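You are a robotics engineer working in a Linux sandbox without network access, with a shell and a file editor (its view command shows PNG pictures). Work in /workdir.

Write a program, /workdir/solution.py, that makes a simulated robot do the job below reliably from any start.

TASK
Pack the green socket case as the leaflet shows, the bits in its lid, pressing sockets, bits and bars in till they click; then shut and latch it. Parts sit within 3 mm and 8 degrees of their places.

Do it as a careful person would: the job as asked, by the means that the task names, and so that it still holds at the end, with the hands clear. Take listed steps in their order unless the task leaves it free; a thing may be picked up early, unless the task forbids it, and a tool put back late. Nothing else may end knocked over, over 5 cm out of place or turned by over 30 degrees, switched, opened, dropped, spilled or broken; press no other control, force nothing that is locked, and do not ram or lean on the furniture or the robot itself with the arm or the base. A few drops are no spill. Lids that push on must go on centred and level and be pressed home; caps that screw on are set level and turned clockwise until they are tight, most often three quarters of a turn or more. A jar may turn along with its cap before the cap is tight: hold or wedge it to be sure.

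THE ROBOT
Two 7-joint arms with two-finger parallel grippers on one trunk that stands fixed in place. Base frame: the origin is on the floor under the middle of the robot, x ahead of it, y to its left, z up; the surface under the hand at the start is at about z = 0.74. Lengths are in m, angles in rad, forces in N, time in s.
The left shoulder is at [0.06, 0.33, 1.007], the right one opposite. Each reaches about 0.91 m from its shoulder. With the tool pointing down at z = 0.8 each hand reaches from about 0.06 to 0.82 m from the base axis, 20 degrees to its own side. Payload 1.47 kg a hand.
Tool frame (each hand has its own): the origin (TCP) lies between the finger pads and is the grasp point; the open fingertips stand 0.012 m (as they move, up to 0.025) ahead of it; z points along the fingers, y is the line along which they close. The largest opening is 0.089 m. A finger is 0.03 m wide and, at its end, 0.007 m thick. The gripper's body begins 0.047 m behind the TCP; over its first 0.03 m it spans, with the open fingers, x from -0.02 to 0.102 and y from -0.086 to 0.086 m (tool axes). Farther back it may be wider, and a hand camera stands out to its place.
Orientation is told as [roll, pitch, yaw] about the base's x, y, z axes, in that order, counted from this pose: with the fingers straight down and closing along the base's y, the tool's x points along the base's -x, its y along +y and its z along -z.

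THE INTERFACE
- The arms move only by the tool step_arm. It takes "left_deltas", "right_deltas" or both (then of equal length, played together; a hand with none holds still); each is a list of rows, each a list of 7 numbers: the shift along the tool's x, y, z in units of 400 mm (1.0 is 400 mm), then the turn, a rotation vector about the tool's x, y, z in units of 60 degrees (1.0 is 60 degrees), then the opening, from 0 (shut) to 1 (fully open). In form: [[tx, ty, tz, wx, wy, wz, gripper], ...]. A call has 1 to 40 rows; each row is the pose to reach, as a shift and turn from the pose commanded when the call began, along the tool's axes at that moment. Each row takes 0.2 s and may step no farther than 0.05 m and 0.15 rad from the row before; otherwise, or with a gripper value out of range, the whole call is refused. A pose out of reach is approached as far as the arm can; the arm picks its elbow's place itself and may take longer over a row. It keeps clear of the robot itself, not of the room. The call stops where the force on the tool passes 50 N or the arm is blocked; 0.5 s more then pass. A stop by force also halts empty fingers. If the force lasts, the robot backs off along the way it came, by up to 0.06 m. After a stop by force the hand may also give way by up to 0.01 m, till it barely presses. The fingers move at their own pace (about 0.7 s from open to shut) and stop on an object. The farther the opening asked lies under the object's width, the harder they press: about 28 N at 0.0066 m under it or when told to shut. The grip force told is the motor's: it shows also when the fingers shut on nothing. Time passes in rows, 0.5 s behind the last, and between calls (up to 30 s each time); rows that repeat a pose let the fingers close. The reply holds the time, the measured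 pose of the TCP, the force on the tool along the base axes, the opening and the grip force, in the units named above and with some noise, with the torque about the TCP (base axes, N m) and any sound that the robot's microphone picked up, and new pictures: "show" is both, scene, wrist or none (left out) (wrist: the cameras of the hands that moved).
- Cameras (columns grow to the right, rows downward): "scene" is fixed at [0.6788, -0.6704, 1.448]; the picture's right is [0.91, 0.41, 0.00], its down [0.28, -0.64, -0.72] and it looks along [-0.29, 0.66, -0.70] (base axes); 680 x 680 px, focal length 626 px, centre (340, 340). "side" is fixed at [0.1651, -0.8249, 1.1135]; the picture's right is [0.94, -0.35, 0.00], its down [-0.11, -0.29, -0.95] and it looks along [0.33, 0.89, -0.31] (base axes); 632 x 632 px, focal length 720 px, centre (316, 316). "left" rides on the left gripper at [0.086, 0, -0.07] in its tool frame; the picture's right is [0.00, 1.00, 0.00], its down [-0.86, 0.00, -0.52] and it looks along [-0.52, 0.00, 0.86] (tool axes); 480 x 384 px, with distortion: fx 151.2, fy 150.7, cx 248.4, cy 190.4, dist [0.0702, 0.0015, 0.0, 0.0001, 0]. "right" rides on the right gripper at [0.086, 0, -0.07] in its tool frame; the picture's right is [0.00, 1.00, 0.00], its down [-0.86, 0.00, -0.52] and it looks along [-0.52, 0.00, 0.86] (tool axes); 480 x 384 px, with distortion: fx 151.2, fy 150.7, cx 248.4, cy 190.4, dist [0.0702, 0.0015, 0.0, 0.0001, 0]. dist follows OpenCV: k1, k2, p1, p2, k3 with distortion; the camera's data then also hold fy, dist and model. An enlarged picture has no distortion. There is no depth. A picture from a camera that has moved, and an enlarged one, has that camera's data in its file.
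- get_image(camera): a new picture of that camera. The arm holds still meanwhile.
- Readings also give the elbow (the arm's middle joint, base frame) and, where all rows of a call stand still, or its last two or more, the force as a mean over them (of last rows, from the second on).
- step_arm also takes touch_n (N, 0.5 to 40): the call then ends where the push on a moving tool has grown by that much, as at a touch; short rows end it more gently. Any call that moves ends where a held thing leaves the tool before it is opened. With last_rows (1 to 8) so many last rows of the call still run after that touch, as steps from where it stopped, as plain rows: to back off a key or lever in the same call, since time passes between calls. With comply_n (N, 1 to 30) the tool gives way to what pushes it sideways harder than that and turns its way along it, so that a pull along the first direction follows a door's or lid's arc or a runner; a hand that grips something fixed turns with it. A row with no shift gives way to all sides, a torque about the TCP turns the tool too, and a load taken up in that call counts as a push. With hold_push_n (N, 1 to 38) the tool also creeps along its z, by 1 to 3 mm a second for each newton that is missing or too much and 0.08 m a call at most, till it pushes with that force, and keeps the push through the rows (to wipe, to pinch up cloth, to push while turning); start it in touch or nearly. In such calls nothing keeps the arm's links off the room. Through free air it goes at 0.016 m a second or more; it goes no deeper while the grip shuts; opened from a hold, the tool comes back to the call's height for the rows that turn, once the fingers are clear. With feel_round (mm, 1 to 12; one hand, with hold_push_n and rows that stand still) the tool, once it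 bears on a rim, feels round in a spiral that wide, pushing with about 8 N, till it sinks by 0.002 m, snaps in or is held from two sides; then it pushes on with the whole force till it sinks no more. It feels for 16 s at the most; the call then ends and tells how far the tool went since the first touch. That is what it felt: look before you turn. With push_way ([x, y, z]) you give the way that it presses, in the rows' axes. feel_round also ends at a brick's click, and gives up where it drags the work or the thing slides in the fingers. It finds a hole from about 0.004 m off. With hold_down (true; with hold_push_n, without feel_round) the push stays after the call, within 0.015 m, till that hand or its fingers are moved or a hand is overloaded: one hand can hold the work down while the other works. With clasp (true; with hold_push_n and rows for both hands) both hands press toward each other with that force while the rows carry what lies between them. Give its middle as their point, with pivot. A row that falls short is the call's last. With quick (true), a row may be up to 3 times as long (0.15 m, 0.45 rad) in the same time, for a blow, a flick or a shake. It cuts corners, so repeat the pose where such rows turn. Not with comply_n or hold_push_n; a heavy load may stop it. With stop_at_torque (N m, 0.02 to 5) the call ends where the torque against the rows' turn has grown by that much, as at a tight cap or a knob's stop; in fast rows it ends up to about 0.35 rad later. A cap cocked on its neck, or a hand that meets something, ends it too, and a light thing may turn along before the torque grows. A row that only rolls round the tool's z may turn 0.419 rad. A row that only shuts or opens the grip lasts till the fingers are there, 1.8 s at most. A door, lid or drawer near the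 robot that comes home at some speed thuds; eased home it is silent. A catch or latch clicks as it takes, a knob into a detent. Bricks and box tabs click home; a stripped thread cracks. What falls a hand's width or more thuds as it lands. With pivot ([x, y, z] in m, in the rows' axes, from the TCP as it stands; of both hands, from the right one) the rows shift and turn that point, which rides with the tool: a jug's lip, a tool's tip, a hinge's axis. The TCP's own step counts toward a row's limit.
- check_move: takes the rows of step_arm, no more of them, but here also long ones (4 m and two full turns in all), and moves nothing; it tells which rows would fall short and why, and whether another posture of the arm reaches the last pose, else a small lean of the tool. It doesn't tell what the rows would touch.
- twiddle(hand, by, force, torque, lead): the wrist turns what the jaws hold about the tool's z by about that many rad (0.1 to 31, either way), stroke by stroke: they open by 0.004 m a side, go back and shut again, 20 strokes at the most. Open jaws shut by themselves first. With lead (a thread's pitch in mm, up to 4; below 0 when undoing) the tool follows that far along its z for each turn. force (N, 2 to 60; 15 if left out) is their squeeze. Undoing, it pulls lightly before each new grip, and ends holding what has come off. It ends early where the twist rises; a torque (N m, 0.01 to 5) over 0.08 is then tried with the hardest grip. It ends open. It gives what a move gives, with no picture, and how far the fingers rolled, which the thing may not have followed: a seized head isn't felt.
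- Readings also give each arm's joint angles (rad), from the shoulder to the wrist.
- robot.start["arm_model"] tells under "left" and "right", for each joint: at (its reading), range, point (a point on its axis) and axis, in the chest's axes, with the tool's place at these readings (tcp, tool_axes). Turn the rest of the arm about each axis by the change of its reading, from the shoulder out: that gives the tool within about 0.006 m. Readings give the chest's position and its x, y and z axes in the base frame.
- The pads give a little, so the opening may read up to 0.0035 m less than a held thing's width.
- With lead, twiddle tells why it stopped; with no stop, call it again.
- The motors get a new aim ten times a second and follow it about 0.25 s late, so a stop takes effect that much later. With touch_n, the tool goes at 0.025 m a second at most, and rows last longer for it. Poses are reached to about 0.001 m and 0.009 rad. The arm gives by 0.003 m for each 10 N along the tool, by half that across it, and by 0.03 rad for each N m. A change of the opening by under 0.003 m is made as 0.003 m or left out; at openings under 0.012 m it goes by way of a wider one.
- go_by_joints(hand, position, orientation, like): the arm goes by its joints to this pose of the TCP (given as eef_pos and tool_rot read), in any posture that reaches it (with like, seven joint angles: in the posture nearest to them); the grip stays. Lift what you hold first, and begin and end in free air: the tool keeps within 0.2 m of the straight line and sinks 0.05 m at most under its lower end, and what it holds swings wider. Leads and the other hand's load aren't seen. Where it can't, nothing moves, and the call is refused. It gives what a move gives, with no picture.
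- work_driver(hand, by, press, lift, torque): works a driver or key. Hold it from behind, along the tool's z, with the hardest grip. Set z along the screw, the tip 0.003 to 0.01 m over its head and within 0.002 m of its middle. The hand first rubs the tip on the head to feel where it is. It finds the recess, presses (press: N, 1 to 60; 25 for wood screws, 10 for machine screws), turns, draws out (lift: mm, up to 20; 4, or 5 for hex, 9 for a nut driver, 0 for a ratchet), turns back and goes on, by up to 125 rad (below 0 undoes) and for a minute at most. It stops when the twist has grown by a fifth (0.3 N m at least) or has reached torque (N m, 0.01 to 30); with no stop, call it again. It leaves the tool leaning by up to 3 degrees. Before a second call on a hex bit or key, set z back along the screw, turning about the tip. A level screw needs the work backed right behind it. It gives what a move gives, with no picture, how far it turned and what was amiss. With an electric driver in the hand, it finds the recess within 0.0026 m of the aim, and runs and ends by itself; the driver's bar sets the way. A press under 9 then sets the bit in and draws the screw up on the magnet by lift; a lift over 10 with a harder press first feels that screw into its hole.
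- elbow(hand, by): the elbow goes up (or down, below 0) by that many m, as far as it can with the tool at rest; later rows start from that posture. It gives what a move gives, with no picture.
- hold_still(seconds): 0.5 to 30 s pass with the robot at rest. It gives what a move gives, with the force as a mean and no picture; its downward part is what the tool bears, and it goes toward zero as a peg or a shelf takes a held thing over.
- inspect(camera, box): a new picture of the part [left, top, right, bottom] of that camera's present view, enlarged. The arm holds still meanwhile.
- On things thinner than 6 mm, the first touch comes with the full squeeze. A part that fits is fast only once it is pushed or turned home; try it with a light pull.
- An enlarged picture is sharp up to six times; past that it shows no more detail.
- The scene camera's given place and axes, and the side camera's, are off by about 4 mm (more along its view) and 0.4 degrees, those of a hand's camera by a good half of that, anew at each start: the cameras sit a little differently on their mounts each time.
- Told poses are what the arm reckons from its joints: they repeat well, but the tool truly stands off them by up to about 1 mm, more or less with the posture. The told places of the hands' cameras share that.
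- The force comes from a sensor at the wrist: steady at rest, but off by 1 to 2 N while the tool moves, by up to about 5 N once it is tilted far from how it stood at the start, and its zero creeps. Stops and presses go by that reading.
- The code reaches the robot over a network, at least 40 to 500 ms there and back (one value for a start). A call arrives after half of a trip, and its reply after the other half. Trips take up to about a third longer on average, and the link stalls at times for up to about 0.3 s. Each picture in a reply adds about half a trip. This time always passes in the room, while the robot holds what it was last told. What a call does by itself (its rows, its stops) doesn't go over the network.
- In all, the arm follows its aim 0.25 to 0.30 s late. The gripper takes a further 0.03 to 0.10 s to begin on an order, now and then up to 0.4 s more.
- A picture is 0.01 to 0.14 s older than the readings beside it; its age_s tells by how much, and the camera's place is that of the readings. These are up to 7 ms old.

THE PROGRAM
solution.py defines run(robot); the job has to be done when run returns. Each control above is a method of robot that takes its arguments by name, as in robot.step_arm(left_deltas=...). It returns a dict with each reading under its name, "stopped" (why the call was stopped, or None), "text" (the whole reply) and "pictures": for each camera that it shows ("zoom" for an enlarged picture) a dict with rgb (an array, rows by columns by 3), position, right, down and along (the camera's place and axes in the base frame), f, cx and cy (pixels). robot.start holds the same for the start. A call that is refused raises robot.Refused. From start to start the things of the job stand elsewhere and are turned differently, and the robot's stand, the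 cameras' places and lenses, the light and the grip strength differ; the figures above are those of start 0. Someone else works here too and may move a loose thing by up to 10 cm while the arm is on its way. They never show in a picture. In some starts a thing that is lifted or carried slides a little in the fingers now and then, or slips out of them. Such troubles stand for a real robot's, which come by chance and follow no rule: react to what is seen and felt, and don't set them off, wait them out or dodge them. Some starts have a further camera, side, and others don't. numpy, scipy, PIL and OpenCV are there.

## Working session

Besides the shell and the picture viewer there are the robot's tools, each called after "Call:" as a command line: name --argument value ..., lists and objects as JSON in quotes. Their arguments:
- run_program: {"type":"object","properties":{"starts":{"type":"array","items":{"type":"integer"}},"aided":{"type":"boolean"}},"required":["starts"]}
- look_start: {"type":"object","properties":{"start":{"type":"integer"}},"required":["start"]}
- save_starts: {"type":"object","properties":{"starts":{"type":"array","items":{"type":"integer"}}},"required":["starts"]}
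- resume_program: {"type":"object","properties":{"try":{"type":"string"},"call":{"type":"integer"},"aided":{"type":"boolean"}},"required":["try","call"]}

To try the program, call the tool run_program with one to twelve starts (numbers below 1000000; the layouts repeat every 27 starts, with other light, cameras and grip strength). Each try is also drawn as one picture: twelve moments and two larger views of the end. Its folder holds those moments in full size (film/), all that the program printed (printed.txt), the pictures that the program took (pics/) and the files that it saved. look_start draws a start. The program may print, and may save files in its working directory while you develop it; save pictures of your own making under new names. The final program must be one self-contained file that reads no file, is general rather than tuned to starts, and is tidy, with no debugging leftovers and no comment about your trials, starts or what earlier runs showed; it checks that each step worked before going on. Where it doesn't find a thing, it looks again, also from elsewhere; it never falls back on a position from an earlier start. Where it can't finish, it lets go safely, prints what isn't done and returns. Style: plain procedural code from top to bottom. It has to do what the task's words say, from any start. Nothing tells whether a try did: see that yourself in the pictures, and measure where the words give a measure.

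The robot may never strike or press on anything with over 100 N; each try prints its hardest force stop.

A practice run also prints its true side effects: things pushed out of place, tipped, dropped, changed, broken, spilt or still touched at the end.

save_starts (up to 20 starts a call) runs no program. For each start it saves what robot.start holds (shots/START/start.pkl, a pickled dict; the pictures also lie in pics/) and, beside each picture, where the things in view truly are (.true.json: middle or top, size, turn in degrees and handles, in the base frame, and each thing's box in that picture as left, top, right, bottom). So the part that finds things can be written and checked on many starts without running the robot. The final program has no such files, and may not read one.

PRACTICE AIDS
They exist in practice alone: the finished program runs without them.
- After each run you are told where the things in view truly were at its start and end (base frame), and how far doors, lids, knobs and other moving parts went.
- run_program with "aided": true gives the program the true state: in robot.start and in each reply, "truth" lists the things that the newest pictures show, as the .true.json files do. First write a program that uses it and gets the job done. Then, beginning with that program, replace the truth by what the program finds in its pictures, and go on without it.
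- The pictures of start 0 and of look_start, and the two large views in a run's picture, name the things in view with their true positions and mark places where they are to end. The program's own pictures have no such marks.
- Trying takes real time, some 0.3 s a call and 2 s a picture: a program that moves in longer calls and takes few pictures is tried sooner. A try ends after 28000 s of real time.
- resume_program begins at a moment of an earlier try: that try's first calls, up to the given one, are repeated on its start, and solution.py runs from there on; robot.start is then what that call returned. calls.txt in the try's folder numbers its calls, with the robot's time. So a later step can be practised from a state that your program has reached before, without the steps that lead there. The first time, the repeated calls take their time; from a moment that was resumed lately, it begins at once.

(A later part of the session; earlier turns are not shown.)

```bash
cd /workdir && cat src/10_geometry.py src/20_arm.py src/30_pictures.py
```

```text
"""Pack the socket case, then shut and latch it."""
import itertools
import time  #dev

import cv2
import numpy as np
from scipy import ndimage, optimize
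from scipy.spatial.transform import Rotation

MM = 0.001
DEG = np.pi / 180
HANDS = ("left", "right")


class Setback(Exception):
    """A step did not work out; the caller looks again and starts it anew."""


# ---------------------------------------------------------------- geometry

UP = np.array([0.0, 0.0, 1.0])
DOWN = np.diag([-1.0, 1.0, -1.0, 1.0])


def shift(x=0.0, y=0.0, z=0.0):
    pose = np.eye(4)
    pose[:3, 3] = x, y, z
    return pose


def turn(x=0.0, y=0.0, z=0.0):
    pose = np.eye(4)
    pose[:3, :3] = cv2.Rodrigues(np.array([x, y, z], float))[0]
    return pose


def inverse(pose):
    return np.linalg.inv(pose)


def moved_to(pose, position):
    return shift(*(position - pose[:3, 3])) @ pose


def apply(pose, points):
    return np.asarray(points, float) @ pose[:3, :3].T + pose[:3, 3]


def rotation_vector(pose):
    return Rotation.from_matrix(pose[..., :3, :3]).as_rotvec()


def norm(vectors):
    return np.linalg.norm(vectors, axis=-1)


def unit(vectors):
    return vectors / np.maximum(norm(vectors), 1e-12)[..., None]


def wrap(angle):
    return (angle + np.pi) % (2 * np.pi) - np.pi


def heading(vector):
    return np.arctan2(vector[1], vector[0])


def gap(a, b):
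    """Distance and angle between two poses."""
    cosine = (np.sum(a[:3, :3] * b[:3, :3]) - 1) / 2
    return norm(a[:3, 3] - b[:3, 3]), np.arccos(np.clip(cosine, -1, 1))


def tool_pose(position, yaw, lean=(0.0, 0.0)):
    return shift(*position) @ turn(z=yaw) @ turn(lean[0], lean[1]) @ DOWN


def yaw_and_lean(pose):
    upright = pose @ DOWN
    yaw = np.arctan2(upright[1, 0] - upright[0, 1], upright[0, 0] + upright[1, 1])
    return yaw, rotation_vector(turn(z=-yaw) @ upright)[:2]


def line(start, end, pace=0.04, winding=0):
    """Tool poses from start to end, a row apart; winding adds whole turns about the vertical."""
    (yaw0, lean0), (yaw1, lean1) = yaw_and_lean(start), yaw_and_lean(end)
    sweep = wrap(yaw1 - yaw0) + 2 * np.pi * winding
    way = end[:3, 3] - start[:3, 3]
    rows = int(np.ceil(max(norm(way) / pace, np.hypot(sweep, 1.3 * norm(lean1 - lean0)) / 0.135, 1)))
    return [tool_pose(start[:3, 3] + t * way, yaw0 + t * sweep, lean0 + t * (lean1 - lean0))
            for t in np.arange(1, rows + 1) / rows]


# ---------------------------------------------------------------- the arms

FULL_OPENING = 0.089


def tip_reach(opening):
    """How far the fingertips stand ahead of the TCP; they swing on links 55 mm long."""
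    return np.sqrt(0.055 ** 2 - (opening / 2 - 0.009) ** 2) - 0.030


def listen(job, reply):
    sounds = " ".join(row for row in reply["text"].split("\n") if row.startswith("heard"))
    job["clicked"] |= "snap" in sounds or "click" in sounds


def note_readings(job, reply):
    for hand in HANDS:
        arm = job[hand]
        pose = shift(*reply[hand + "_eef_pos"])
        pose[:3, :3] = Rotation.from_euler("xyz", reply[hand + "_tool_rot"]).as_matrix()
        arm["pose"] = pose @ DOWN
        arm["joints"] = np.array(reply[hand + "_joint angles"], float)
        arm["force"] = np.array(reply[hand + "_ft_force"], float)
        arm["width"] = float(reply[hand + "_gripper_width"])


def forward(arm, joints):
    """Tool poses, joint places and joint axes for a batch of joint angles."""
    model = arm["model"]
    rotation = np.tile(arm["chest"][:3, :3], (len(joints), 1, 1))
    offset = np.tile(arm["chest"][:3, 3], (len(joints), 1))
    places, axes = [], []
    for point, axis, angle in zip(model["point"], unit(model["axis"]), (joints - model["at"]).T):
        places.append(rotation @ point + offset)
        axes.append(rotation @ axis)
        rotation = rotation @ Rotation.from_rotvec(angle[:, None] * axis).as_matrix()
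        offset = places[-1] - rotation @ point
    poses = np.tile(np.eye(4), (len(joints), 1, 1))
    poses[:, :3, :3] = rotation @ model["tool_axes"].T
    poses[:, :3, 3] = rotation @ model["tcp"] + offset
    return poses, np.stack(places, 1), np.stack(axes, 1)


def solve_joints(arm, joints, goals, rounds):
    """Least-motion inverse kinematics: the joints, what is left of the error, and the joint places."""
    for _ in range(rounds + 1):
        poses, places, axes = forward(arm, joints)
        error = np.hstack([goals[:, :3, 3] - poses[:, :3, 3],
                           0.3 * rotation_vector(goals[:, :3, :3] @ poses[:, :3, :3].transpose(0, 2, 1))])
        if norm(error).max() < 0.5 * MM:
            break
        columns = np.concatenate([np.cross(axes, poses[:, None, :3, 3] - places), 0.3 * axes], 2)
        square = columns.transpose(0, 2, 1) @ columns + 1e-4 * np.eye(6)
        step = (columns @ np.linalg.solve(square, error[..., None]))[..., 0]
        joints = joints + step / np.maximum(np.abs(step).max(1, keepdims=True) / 0.4, 1)
    return joints, norm(error), places


def easy_postures(arm, goals):
    """The elbow-up joints for each goal, reached from a posture that faces it."""
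    model = arm["model"]
    outward = goals[:, :3, 3] - 0.25 * goals[:, :3, 2] - apply(arm["chest"], model["point"][0])
    bearing = heading(outward.T)
    upright = goals @ DOWN
    yaw = np.arctan2(upright[:, 1, 0] - upright[:, 0, 1], upright[:, 0, 0] + upright[:, 1, 1])
    sense = np.sign(model["axis"][0][2])
    seeds = np.tile([0.0, 0.2, 0.0, 1.9, 0.0, 1.04, 0.0], (len(goals), 1))
    seeds[:, 0] = sense * bearing
    seeds[:, 6] = sense * wrap(bearing - yaw + np.pi)
    joints, error, places = solve_joints(arm, seeds, goals, 14)
    joints[:, 6] = wrap(joints[:, 6])
    return joints, error, places


def slack(arm, joints, error):
    """How far postures are from the joints' ends and from a stretched elbow, in rad; below 0 if out of reach."""
    low, high = arm["model"]["range"].T
    room = np.minimum(joints - low, high - joints)
    room[:, 3] = np.minimum(joints[:, 3] - 0.45, 2 * (high[3] - joints[:, 3]) + 0.05)
    return np.where(error < 2 * MM, room.min(1), -1.0)


def arm_line(arm, tools):
    """Points along the arm, from the shoulder to the fingers, with the tool at each of these poses."""
    places = np.concatenate([easy_postures(arm, tools)[2], tools[:, None, :3, 3]], axis=1)
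    return np.linspace(places[:, :-1], places[:, 1:], 8).reshape(-1, 3)


def row_to(arm, pose):
    change = inverse(arm["aim"]) @ pose
    return [*map(float, change[:3, 3] / 0.4), *map(float, rotation_vector(change) / (60 * DEG)),
            arm["opening"] / FULL_OPENING]


def play(job, hand, poses, opening=None, **options):
    """Send the tool through the poses, a row each. Returns why it stopped, or None."""
    arm = job[hand]
    if opening is not None:
        arm["opening"] = float(np.clip(opening, 0, FULL_OPENING))
    for first in range(0, len(poses), 40):
        rows = [row_to(arm, pose) for pose in poses[first:first + 40]]
        reply = job["robot"].step_arm(**{hand + "_deltas": rows}, **options)
        note_readings(job, reply)
        listen(job, reply)
        arm["aim"] = poses[first + len(rows) - 1]
        distance, angle = gap(arm["aim"], arm["pose"])
        log_move(job, hand, reply, len(rows), options)  #dev
        fell_short = distance - 1.2 * MM * norm(arm["force"]) > 6 * MM or angle > 0.1
        if reply["stopped"] or fell_short:
            arm["aim"] = arm["pose"] if angle > 0.02 else moved_to(arm["aim"], arm["pose"][:3, 3])
        if arm["part"] and arm["width"] < 0.003:
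            arm["part"] = None
            raise Setback("it has slipped out of the fingers")
        if reply["stopped"] or fell_short:
            return reply["stopped"] or "the arm fell short"
    return None


def give(arm, direction):
    """Where to aim, per metre of over-travel, so that the springy arm pushes purely along the direction."""
    poses, places, axes = forward(arm, arm["joints"][None])
    columns = np.cross(axes[0], apply(poses[0], [0, 0, 0.025]) - places[0])
    way = columns.T @ columns @ direction
    return 0.3 * direction + 0.7 * way / (way @ direction)


# ---------------------------------------------------------------- pictures

WHITE = np.array([1.03, 1.0, 0.905], np.float32)
# Two mixes of red, green and blue in which the checks of the tablecloth cancel out.
UNCHECKED = np.array([[-0.548, 0.458, 1.090], [-0.624, 1.619, -0.995]], np.float32)
# Middle of the hue and its half width in degrees, and the least saturation.
HUES = {"red": (3, 8, 0.42), "orange": (21, 8, 0.50), "yellow": (50, 11, 0.42), "green": (133, 21, 0.28),
        "blue": (226, 10, 0.38), "purple": (275, 16, 0.30), "pink": (339, 12, 0.22),
        "shell": (146, 18, 0.20), "cloth": (204, 12, 0.12), "floor": (28, 12, 0.16)}
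LAYERS = ["edge", *HUES, "white", "dark", "busy"]
EDGE_BINS = 8


def camera_pose(picture):
    pose = shift(*picture["position"])
    axes = np.stack([picture["right"], picture["down"], picture["along"]], 1)
    pose[:3, :3] = Rotation.from_matrix(axes).as_matrix()
    return pose


def ring(centre, radius, count=12):
    angles = np.arange(count) * 2 * np.pi / count
    return np.asarray(centre) + radius * np.stack([np.cos(angles), np.sin(angles), 0 * angles], 1)


def photograph(job, hand, points):
    """An enlarged picture of the points, taken by the hand's camera."""
    arm = job[hand]
    lens = arm["lens"]
    seen = apply(inverse(arm["pose"] @ arm["mount"]), points)
    flat = np.clip(seen[:, :2] / np.maximum(seen[:, 2:], 0.02), -2, 2)
    square = (flat ** 2).sum(1, keepdims=True)
    flat *= 1 + lens["dist"][0] * square + lens["dist"][1] * square ** 2
    pixels = flat * [lens["f"], lens["fy"]] + [lens["cx"], lens["cy"]]
    size = np.array(lens["rgb"].shape[1::-1])
    half = size / 2 * np.clip((np.ptp(pixels, axis=0) / size).max(), 1 / 6, 0.8)
    middle = np.clip((pixels.min(0) + pixels.max(0)) / 2, half, size - half)
    box = [int(round(side)) for side in (*(middle - half), *(middle + half))]
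    reply = job["robot"].inspect(camera=hand, box=box)
    listen(job, reply)
    picture = reply["pictures"]["zoom"]
    arm["pose"] = camera_pose(picture) @ inverse(arm["mount"])
    return {"rgb": np.asarray(picture["rgb"]), "f": picture["f"], "centre": np.array([picture["cx"], picture["cy"]]),
            "camera": shift(*arm["pose"][:3, :3] @ arm["mount_error"]) @ camera_pose(picture),
            "tool": arm["pose"], "width": arm["width"], "layers": {}}


def project(view, points):
    """Pixel places and depths of the points."""
    seen = (points - view["camera"][:3, 3]) @ view["camera"][:3, :3]
    depth = np.maximum(seen[..., 2], 0.01)
    return seen[..., :2] * (view["f"] / depth)[..., None] + (view["centre"] - 0.5), depth


def ramp(value, low, high):
    return np.clip((value - low) / (high - low), 0, 1)


def develop(view):
    """Colours, and edges other than those of the cloth's pattern."""
    soft = cv2.GaussianBlur(view["rgb"] / WHITE, (0, 0), 1.0)
    mixes = soft @ UNCHECKED.T
    level = cv2.GaussianBlur(soft.max(2), (0, 0), 3) + 25
    slopes = np.stack([cv2.Sobel(mixes, -1, 1, 0), cv2.Sobel(mixes, -1, 0, 1)], -1)
    strength = norm(slopes)
    slope = np.where(strength[..., :1] > strength[..., 1:], slopes[:, :, 0], slopes[:, :, 1]) / level[..., None]
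    across, down = (np.ascontiguousarray(1000 * part, np.int16) for part in np.moveaxis(slope, 2, 0))
    view["layers"].update(hsv=np.float16(cv2.cvtColor(soft, cv2.COLOR_RGB2HSV)), plain=np.float16(mixes[..., 0]),
                          direction=np.float16(np.arctan2(slope[..., 0], -slope[..., 1])),
                          lines=cv2.Canny(across, down, 170, 300, L2gradient=True) > 0)


def likeness(view, name):
    """How well each pixel fits the name, from 0 to 1."""
    layers = view["layers"]
    hue, saturation, value = np.float32(np.moveaxis(layers["hsv"], 2, 0))
    if name == "white":
        return ramp(saturation, 0.3, 0.2) * (1 - likeness(view, "dark"))
    if name == "dark":
        brightest = cv2.blur(cv2.dilate(value, np.ones((61, 61), np.uint8)), (61, 61))
        return ramp(value / np.maximum(brightest, 1), 0.55, 0.35)
    if name == "busy":
        plain = np.uint8(np.clip(layers["plain"], 0, 255))
        ground = cv2.medianBlur(plain, 101)
        contrast = cv2.blur(cv2.absdiff(plain, ground) / (np.float32(ground) + 20), (9, 9))
        texture = cv2.blur(np.float32(layers["lines"]), (31, 31))
        return ramp(contrast, 0.04, 0.12) * ramp(texture, 0.04, 0.07) * (1 - likeness(view, "cloth"))
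    middle, half, least = HUES[name]
    off = np.abs((hue - middle + 180) % 360 - 180)
    return ramp(off, half + 2, half - 2) * ramp(saturation, least - 0.06, least + 0.06) * ramp(value, 20, 35)


def edge_distances(view):
    """For each direction, how many pixels each pixel lies from the nearest edge that runs that way."""
    lines, direction = view["layers"]["lines"], np.float32(view["layers"]["direction"])
    near = [np.abs(wrap(2 * direction - 2 * np.pi * i / EDGE_BINS)) < 48 * DEG for i in range(EDGE_BINS)]
    return np.stack([cv2.distanceTransform(np.uint8(~(lines & chosen)), cv2.DIST_L2, 5) for chosen in near])


def layer(view, name):
    """The likeness from 0 to 255, or for "edge" the distances in quarters of a pixel; kept as bytes."""
    layers = view["layers"]
    if not layers:
        develop(view)
    if name not in layers:
        values = 4 * np.minimum(edge_distances(view), 63) if name == "edge" else 255 * likeness(view, name)
        layers[name] = np.uint8(values + 0.5)
    return layers[name]


def clear_pixels(view, solids):
    """The pixels that none of the solids, given by their corners, cover."""
    clear = np.zeros(view["rgb"].shape[:2], np.uint8)
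    clear[3:-3, 3:-3] = 1
    for corners in solids:
        hull = cv2.convexHull(np.int32(np.clip(project(view, corners)[0], -9000, 9000)))
        cv2.fillConvexPoly(clear, hull, 0)
    return clear > 0
```

```bash
cd /workdir && cat src/35_fit.py src/40_things.py
```

```text
# ---------------------------------------------------------------- fitting models to pictures
# A model is a table of marks. Each has a place, the direction of its edge, the direction from which it can be
# seen, a radius by which it lies out on a round body's outline, the layer that it is to match, and a weight.

def marks(points, weight, match="edge", along=(1, 0, 0), facing=(0, 0, 0), radius=0.0):
    table = np.zeros((len(points), 12))
    table[:, :3], table[:, 3:6], table[:, 6:9] = np.asarray(points) * MM, unit(np.asarray(along, float)), facing
    table[:, 9:] = radius * MM, LAYERS.index(match), weight / len(points)
    return table


def stroke(start, end, weight, count=6, facing=(0, 0, 0)):
    return marks(np.linspace(start, end, 2 * count + 1)[1::2], weight, "edge", np.subtract(end, start), facing)


def circle(centre, radius, weight, count=16):
    spokes = ring(0, 1, count)
    return marks(centre + radius * spokes, weight, along=np.cross(spokes, (0, 0, 1)))


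def frame(x0, x1, y0, y1, z, weight, count=3):
    corners = [(x0, y0, z), (x1, y0, z), (x1, y1, z), (x0, y1, z)]
    return np.vstack([stroke(corners[i - 1], corners[i], weight / 4, count) for i in range(4)])


def patch(xs, ys, z, weight, match):
    return marks(list(itertools.product(xs, ys, [z])), weight, match)


def flanks(x0, x1, radius, weight, match="edge", count=8):
    """Both outlines of a cylinder that lies along x."""
    axis = np.linspace((x0, 0, 0), (x1, 0, 0), count)
    return np.vstack([marks(axis, weight / 2, match, radius=side * radius) for side in (1, -1)])


def hoop(x, radius, weight, match="edge", face=0, count=20):
    """A circle round x: on the cylinder's side, or on the end face that looks toward face * x."""
    spokes = np.roll(ring(0, 1, count), 1, axis=1)
    return marks((x, 0, 0) + radius * spokes, weight, match, np.cross(spokes, (1, 0, 0)),
                 (face, 0, 0) if face else spokes)


def placed(model, pose, scale=1.0):
    """The model moved to the pose, with its weights scaled."""
    directions = model[:, 3:9].reshape(-1, 2, 3) @ pose[:3, :3].T
    return np.hstack([apply(pose, model[:, :3]), directions.reshape(-1, 6), model[:, 9:] * (1, 1, scale)])


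def pixel_index(view, pixels):
    rows, columns = view["rgb"].shape[:2]
    whole = (pixels + 0.5).astype(int)
    return np.clip(whole[..., 1], 0, rows - 1) * columns + np.clip(whole[..., 0], 0, columns - 1)


def aspect(view, clear, model, poses):
    """For each pose: where the marks lie on the body, which face the camera, which show, and their edges' bins."""
    rotations, places = poses[:, :3, :3], poses[:, None, :3, 3]
    to_eye = (view["camera"][:3, 3] - places) @ rotations - model[:, :3]
    sideways = np.cross(model[:, 3:6], to_eye)
    points = model[:, :3] + sideways * (model[:, 9] / np.sqrt(np.maximum(norm(sideways) ** 2 - model[:, 9] ** 2,
                                                                         1e-6)))[..., None]
    pixels = project(view, points @ rotations.transpose(0, 2, 1) + places)[0]
    ahead = project(view, (points + MM * model[:, 3:6]) @ rotations.transpose(0, 2, 1) + places)[0] - pixels
    bins = np.round(np.arctan2(ahead[..., 1], ahead[..., 0]) / np.pi * EDGE_BINS).astype(int) % EDGE_BINS
    turned_to_eye = (unit(to_eye) * model[:, 6:9]).sum(-1) >= 0.2 * norm(model[:, 6:9])
    return points, turned_to_eye, turned_to_eye & clear.ravel()[pixel_index(view, pixels)], bins


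def agreement(views, clears, model, poses, tolerance, share):
    """How well the poses, in groups that lie near their first, match the views: about 0 to 1."""
    total, possible = 0.0, 0.03 * np.abs(model[:, 11]).sum()
    for view, clear in zip(views, clears):
        points, facing, shown, bins = aspect(view, clear, model, poses[:, 0])
        pixels, depth = project(view, points[:, None] @ poses[..., :3, :3].swapaxes(2, 3) + poses[..., None, :3, 3])
        index = pixel_index(view, pixels)
        weights = (shown * model[:, 11])[:, None]
        possible = possible + np.maximum(weights, 0).sum(-1)
        for number in np.unique(model[:, 10]).astype(int):
            chosen = model[:, 10] == number
            values = layer(view, LAYERS[number]).ravel()
            if number == 0:
                distance = values[index[..., chosen] + clear.size * bins[:, None, chosen]] / np.float32(4)
                match = 1 / (1 + (distance / (0.7 + tolerance * view["f"] / depth[:, :1, chosen])) ** 2)
            else:
                match = values[index[..., chosen]] / np.float32(255)
            total = total + (match * weights[..., chosen]).sum(-1)
    return total / np.maximum(possible, share * (facing @ np.maximum(model[:, 11], 0))[:, None])


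def fit(views, model, guesses, spread, axes=np.eye(4), hidden=(), rounds=12, share=0.0):
    """The pose near one of the guesses that matches the views best, and its agreement.

    spread tells how far it may lie from a guess: three shifts in mm and three turns in degrees along the axes.
    hidden lists solids that stand before the thing; share is how much of it has to show for a full score."""
    random = np.random.default_rng(0)
    clears = [clear_pixels(view, hidden) for view in views]
    guesses = np.reshape(guesses, (-1, 4, 4))
    scale = np.array(spread) * np.repeat([MM, DEG], 3)
    offsets = np.zeros((len(guesses), 6))
    reach = max(scale[:3].max(), MM)
    for step in np.geomspace(1, 0.12 * MM / reach, rounds):
        tries = random.normal(size=(len(guesses), 48 if len(guesses) > 4 else 160, 6)) * step * (scale > 0)
        tries *= random.uniform(size=(*tries.shape[:2], 1)) * 1.2 + 0.2
        tries[:, 0] = 0
        tries += offsets[:, None]
        changes = (tries * scale).reshape(-1, 2, 3) @ axes[:3, :3].T
        poses = np.repeat(guesses, tries.shape[1], axis=0)
        poses[:, :3, 3] += changes[:, 0]
        poses[:, :3, :3] = Rotation.from_rotvec(changes[:, 1]).as_matrix() @ poses[:, :3, :3]
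        poses = poses.reshape(len(guesses), -1, 4, 4)
        scores = np.vstack([agreement(views, clears, model, poses[i:i + 8], 0.25 * MM + 0.4 * step * reach, share)
                            for i in range(0, len(poses), 8)])
        scores -= 0.002 * norm(tries) ** 2
        best = scores.argmax(1)
        kept = np.argsort(-scores.max(1))[:max(2, int(0.7 * len(guesses)))]
        guesses, offsets = guesses[kept], tries[kept, best[kept]]
    return poses[kept[0], best[kept[0]]], scores.max()


# ---------------------------------------------------------------- the things of the job, in mm
# A part's x runs along it: toward a socket's hexagon, a bit's or bar's tip, the ratchet's handle.
# The case's origin is on the table under the middle of its tray, with x toward the hinge.

SOCKETS = [(10, "red", 17), (11, "orange", 18), (12, "yellow", 18.5), (13, "green", 19),
           (14, "blue", 20.5), (15, "purple", 22), (17, "pink", 24), (19, "white", 26)]
BITS = ["red", "orange", "yellow", "green", "blue", "purple", "white"]
PEGS = [110.1, 79.85, 49.3, 18.4, -12.55, -43.9, -75.4, -107.2]
BIT_CLIPS = [105, 70, 35, 0, -35, -70, -105]


def band(x0, x1, radius, colour):
    rims = [hoop(x0, radius, 2), hoop(x1, radius, 2)]
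    if colour == "white":
        return np.vstack([*rims, hoop((x0 + x1) / 2, radius, 2, colour),
                          *[flanks(x0, x1, 0.6 * radius, -2, stray, 4) for stray in ("cloth", "shell")]])
    inside = [hoop(x, radius, 1.5, colour, count=12) for x in (x0 + 1, (x0 + x1) / 2, x1 - 1)]
    beside = [hoop(x, radius, -1.5, colour, count=12) for x in (x0 - 1.2, x1 + 1.2)]
    return np.vstack([*rims, *inside, *beside, flanks(x0, x1, radius + 1.2, -2, colour, 4)])


def socket_model(size, colour, radius):
    return np.vstack([flanks(-14, 14, radius, 3), band(-3, 10.7, radius, colour),
                      hoop(-14.3, radius, 1), hoop(14.3, radius, 1),
                      hoop(-15, radius - 0.6, 1, face=-1), hoop(15, radius - 0.6, 1.5, face=1),
                      hoop(-15, 3, 0.5, "dark", -1, 6), hoop(-15, 5.2, 0.7, face=-1),
                      hoop(15, 0.53 * size, 0.7, face=1)])


def bit_model(colour):
    return np.vstack([flanks(-24, 0, 8.6, 3), band(-16, -1, 8.6, colour), hoop(-24.3, 8.5, 1.5),
                      hoop(-25, 7.9, 0.5, face=-1), hoop(-25, 3, 0.3, "dark", -1, 6),
                      flanks(7, 13, 3.6, 0.7, count=3), flanks(15, 22, 2.7, 0.7, count=3),
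                      flanks(8, 23, 1, 1.5, "dark", 5), flanks(12, 23, 7, -0.7, "dark", 3)])


def bar_model(length):
    end = length / 2
    outline = [flanks(1 - end, 18 - end, 8.5, 2.5), flanks(21 - end, 23 - end, 7.2, 0.5, count=2),
               flanks(27 - end, -5, 5.7, end / 60), flanks(-3, 11, 6, 0.5, count=4),
               flanks(14, end - 13, 5.7, end / 50), flanks(end - 9, end - 1, 4.9, 0.8, count=3)]
    crosswise = [hoop(0.5 - end, 8.4, 2.5), hoop(-end, 7.9, 0.5, face=-1), hoop(-end, 3, 0.3, "dark", -1, 6),
                 hoop(25.2 - end, 5.7, 1.5), hoop(-4, 5.9, 1), hoop(12, 5.9, 1.2), hoop(end - 11.7, 5.6, 2),
                 hoop(end - 0.3, 4.9, 2)]
    not_there = [*[flanks(-end, end, 1.5, -2, stray) for stray in ("dark", "cloth", "shell")],
                 flanks(end + 7, end + 18, 5.7, -1, count=4), flanks(-end - 18, -end - 7, 5.7, -1, count=4)]
    return np.vstack(outline + crosswise + not_there)


def ratchet_model():
    handle = np.vstack([flanks(22, 92, 9.7, 2, count=10), flanks(22, 92, 5, 1, "dark"), hoop(14.5, 10.4, 2, "red"),
                        hoop(11.4, 10.4, 1.5), hoop(17.9, 10.4, 1.5)])
    handle[:, 2] -= 3.3 * MM
    return np.vstack([handle, circle((-85.5, 0, 3), 15.7, 1.5), circle((-85.5, 0, 3.5), 11.7, 2),
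                      marks(ring((-85.5, 0, 3.5), 9.5), 1, "dark"),
                      *[stroke((-55, y, -1), (8, y, -1), 0.7, 10) for y in (-5.7, 5.7)]])


def seat_marks(part):
    """What shows at a part's place in the case: the part itself, or what is printed there."""
    x, y, _ = part["seat"][:3, 3] / MM
    end, half = part["length"] / MM / 2, part["width"] / MM / 2
    if part["seated"]:
        return placed(part["model"][part["model"][:, 11] > 0], part["seat"], 0.04 if part["kind"] == "bit" else 0.2)
    if part["kind"] == "socket":
        return np.vstack([circle((x, y, 5), half + 1.6, 1.5), marks(ring((x, y, 5), half - 0.5, 6), 0.7, part["colour"])])
    if part["kind"] == "bit":
        return frame(157, 181, y - 3.7, y + 3.7, 5, 0.7, 2)
    stretches = [(6.2, 55, -15), (10.2, -23, -80)] if part["kind"] == "ratchet" else [(5.7, y + end - 26, y - end + 30)]
    rows = [stroke((x + side, y0, 5), (x + side, y1, 5), 0.5) for half, y0, y1 in stretches for side in (half, -half)]
    return np.vstack([*rows, stroke((x - 4, y - end, 5), (x + 4, y - end, 5), 0.3, 2)])


def case_model(parts):
    rows = [patch(np.linspace(-55, 215, 10), (-133, 133), 27, 1, "shell"),
            patch((-72, 72, 84, 228), np.linspace(-110, 110, 6), 27, 1, "shell"), *map(seat_marks, parts)]
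    for y, colour in zip(BIT_CLIPS, BITS):
        rows += [frame(99.7, 119.7, y - 15, y + 15, 5, 1.5), patch((101.5, 118), (y - 10, y + 10), 5, 0.7, colour)]
    for side, (inset, z) in itertools.product((1, -1), [(1.1, 27), (9.5, 5)]):
        x, y = 78 + side * (153 - inset), side * (136 - inset)
        rows += [stroke((middle - 50, y, z), (middle + 50, y, z), 0.4, 6, (0, -side, 0)) for middle in (0, 156)]
        if x < 0 or z == 5:
            rows += [stroke((x, -110, z), (x, 110, z), 0.8, 12, (-side, 0, 0.3))]
    return np.vstack(rows)


def shut_case_model():
    """The green top of the lid and its yellow and black label."""
    return np.vstack([frame(-34, 38, -75, 75, 54.5, 8, 10), stroke((-8, -70, 54.5), (-8, 70, 54.5), 2, 10),
                      patch((-5, 35), np.linspace(-71, 71, 6), 54.5, 1.5, "yellow"),
                      patch(np.linspace(-60, 60, 5), (-120, -80, 80, 120), 54, 2, "shell")])


def finger_model(opening):
    tip, rows = tip_reach(opening) / MM, []
    for side in (1, -1):
        pad, plate, back = side * (opening / MM / 2 + np.array([0, 2, 6.2]))
        rows += [stroke((-15, pad, tip - 30), (-15, pad, tip - 6), 1, 10),
                 stroke((-10, pad, tip - 1), (10, pad, tip - 1), 1, 10),
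                 stroke((16, back, tip - 16), (16, back, tip - 5), 1, 10),
                 stroke((15, plate, tip - 1.4), (15, back, tip - 1.4), 0.7)]
    return np.vstack(rows)


def new_part(name, kind, colour, model, length, width, rest, seat, facing, slope=0.0):
    """rest and slope tell how it lies on the table, seat and facing how it sits in the case."""
    return {"name": name, "kind": kind, "colour": colour, "model": model, "length": length * MM, "width": width * MM,
            "rest": shift(z=rest * MM) @ turn(y=slope * DEG), "seat": shift(*np.multiply(seat, MM)) @ facing,
            "pose": None, "seated": False, "failed grips": [], "not at": []}


def leaflet_parts():
    """The parts in the order in which the leaflet packs them."""
    upright, rightward = turn(y=-90 * DEG), turn(z=-90 * DEG)
    parts = [new_part(f"{size} mm socket", "socket", colour, socket_model(size, colour, width / 2),
                      30, width, width / 2, (47, y, 20), upright) for (size, colour, width), y in zip(SOCKETS, PEGS)]
    parts += [new_part("long bar", "bar", "white", bar_model(150), 150, 17, 7.25, (-3, 47, 16), rightward, 1.3),
              new_part("short bar", "bar", "white", bar_model(75), 75, 17, 7.45, (-3, -82.1, 16), rightward, 3.5),
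              new_part("ratchet", "ratchet", "red", ratchet_model(), 203, 26, 13, (-47, -6, 19), rightward)]
    return parts + [new_part(f"{colour} bit", "bit", colour, bit_model(colour), 50, 17.3, 8.6, (156, y, 17), np.eye(4))
                    for colour, y in zip(BITS, BIT_CLIPS)]


def box_corners(low, high):
    return np.array(list(itertools.product(*zip(low, high)))) * MM


def finger_solids(view):
    """The fingers that stand in a view, by their corners."""
    tip, half = tip_reach(view["width"]) / MM, view["width"] / MM / 2
    boxes = [box_corners((-17, half - 1, tip - 45), (17, half + 7.5, tip + 1)),
             box_corners((-9, half, tip - 60), (9, half + 15, tip - 6))]
    return [apply(view["tool"], corners * (1, side, 1)) for corners in boxes for side in (1, -1)]


def part_solid(part, pose, margin=1.5):
    """The corners of a prism round the part."""
    spokes = np.roll(ring(0, part["width"] / 2 + margin * MM), 1, axis=1)
    end = np.array([part["length"] / 2 + margin * MM, 0, 0])
    return apply(pose, np.vstack([spokes - end, spokes + end]))


def known_solids(job):
    return [part_solid(part, part["pose"], 5) for part in job["parts"] if part["pose"] is not None]


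def off_case(case, point):
    """How far the point lies outside the open case; below 0 if inside."""
    x, y, _ = apply(inverse(case), point)
    return max(abs(x - 0.078) - 0.153, abs(y) - 0.136)


def is_upright(pose):
    return abs(pose[2, 0]) > 0.7


def is_aloft(part, pose):
    """Whether the part at that pose is off the table: in the case, or leaning on it."""
    return pose[2, 3] > TABLE + (part["length"] / 2 if is_upright(pose) else part["rest"][2, 3]) + 0.1 * MM


def may_hide(case, view, point):
    """Whether the case can stand between the camera and a point beside it."""
    x, y, _ = apply(inverse(case), [view["camera"][:3, 3], point]).T
    return not (x.max() < -0.075 or x.min() > 0.266 or y.max() < -0.136 or y.min() > 0.136)


def case_solids(case):
    """The open case, the tabs on its lid and its latch flap, by their corners."""
    boxes = [((-76, -137, 0), (234, 137, 28)), ((234, -96, 10), (240, 96, 28)), ((234, -25, 20), (266, 25, 34))]
    return [apply(case, box_corners(low, high)) for low, high in boxes]


def case_walls(case):
    across = [((x0, -139, 0), (x1, 139, 29)) for x0, x1 in [(-78, -63), (63, 93), (219, 240)]]
    ends = [((-78, y, 0), (234, y + 15, 29)) for y in (-139, 124)]
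    return [apply(case, box_corners(low, high)) for low, high in across + ends]
```

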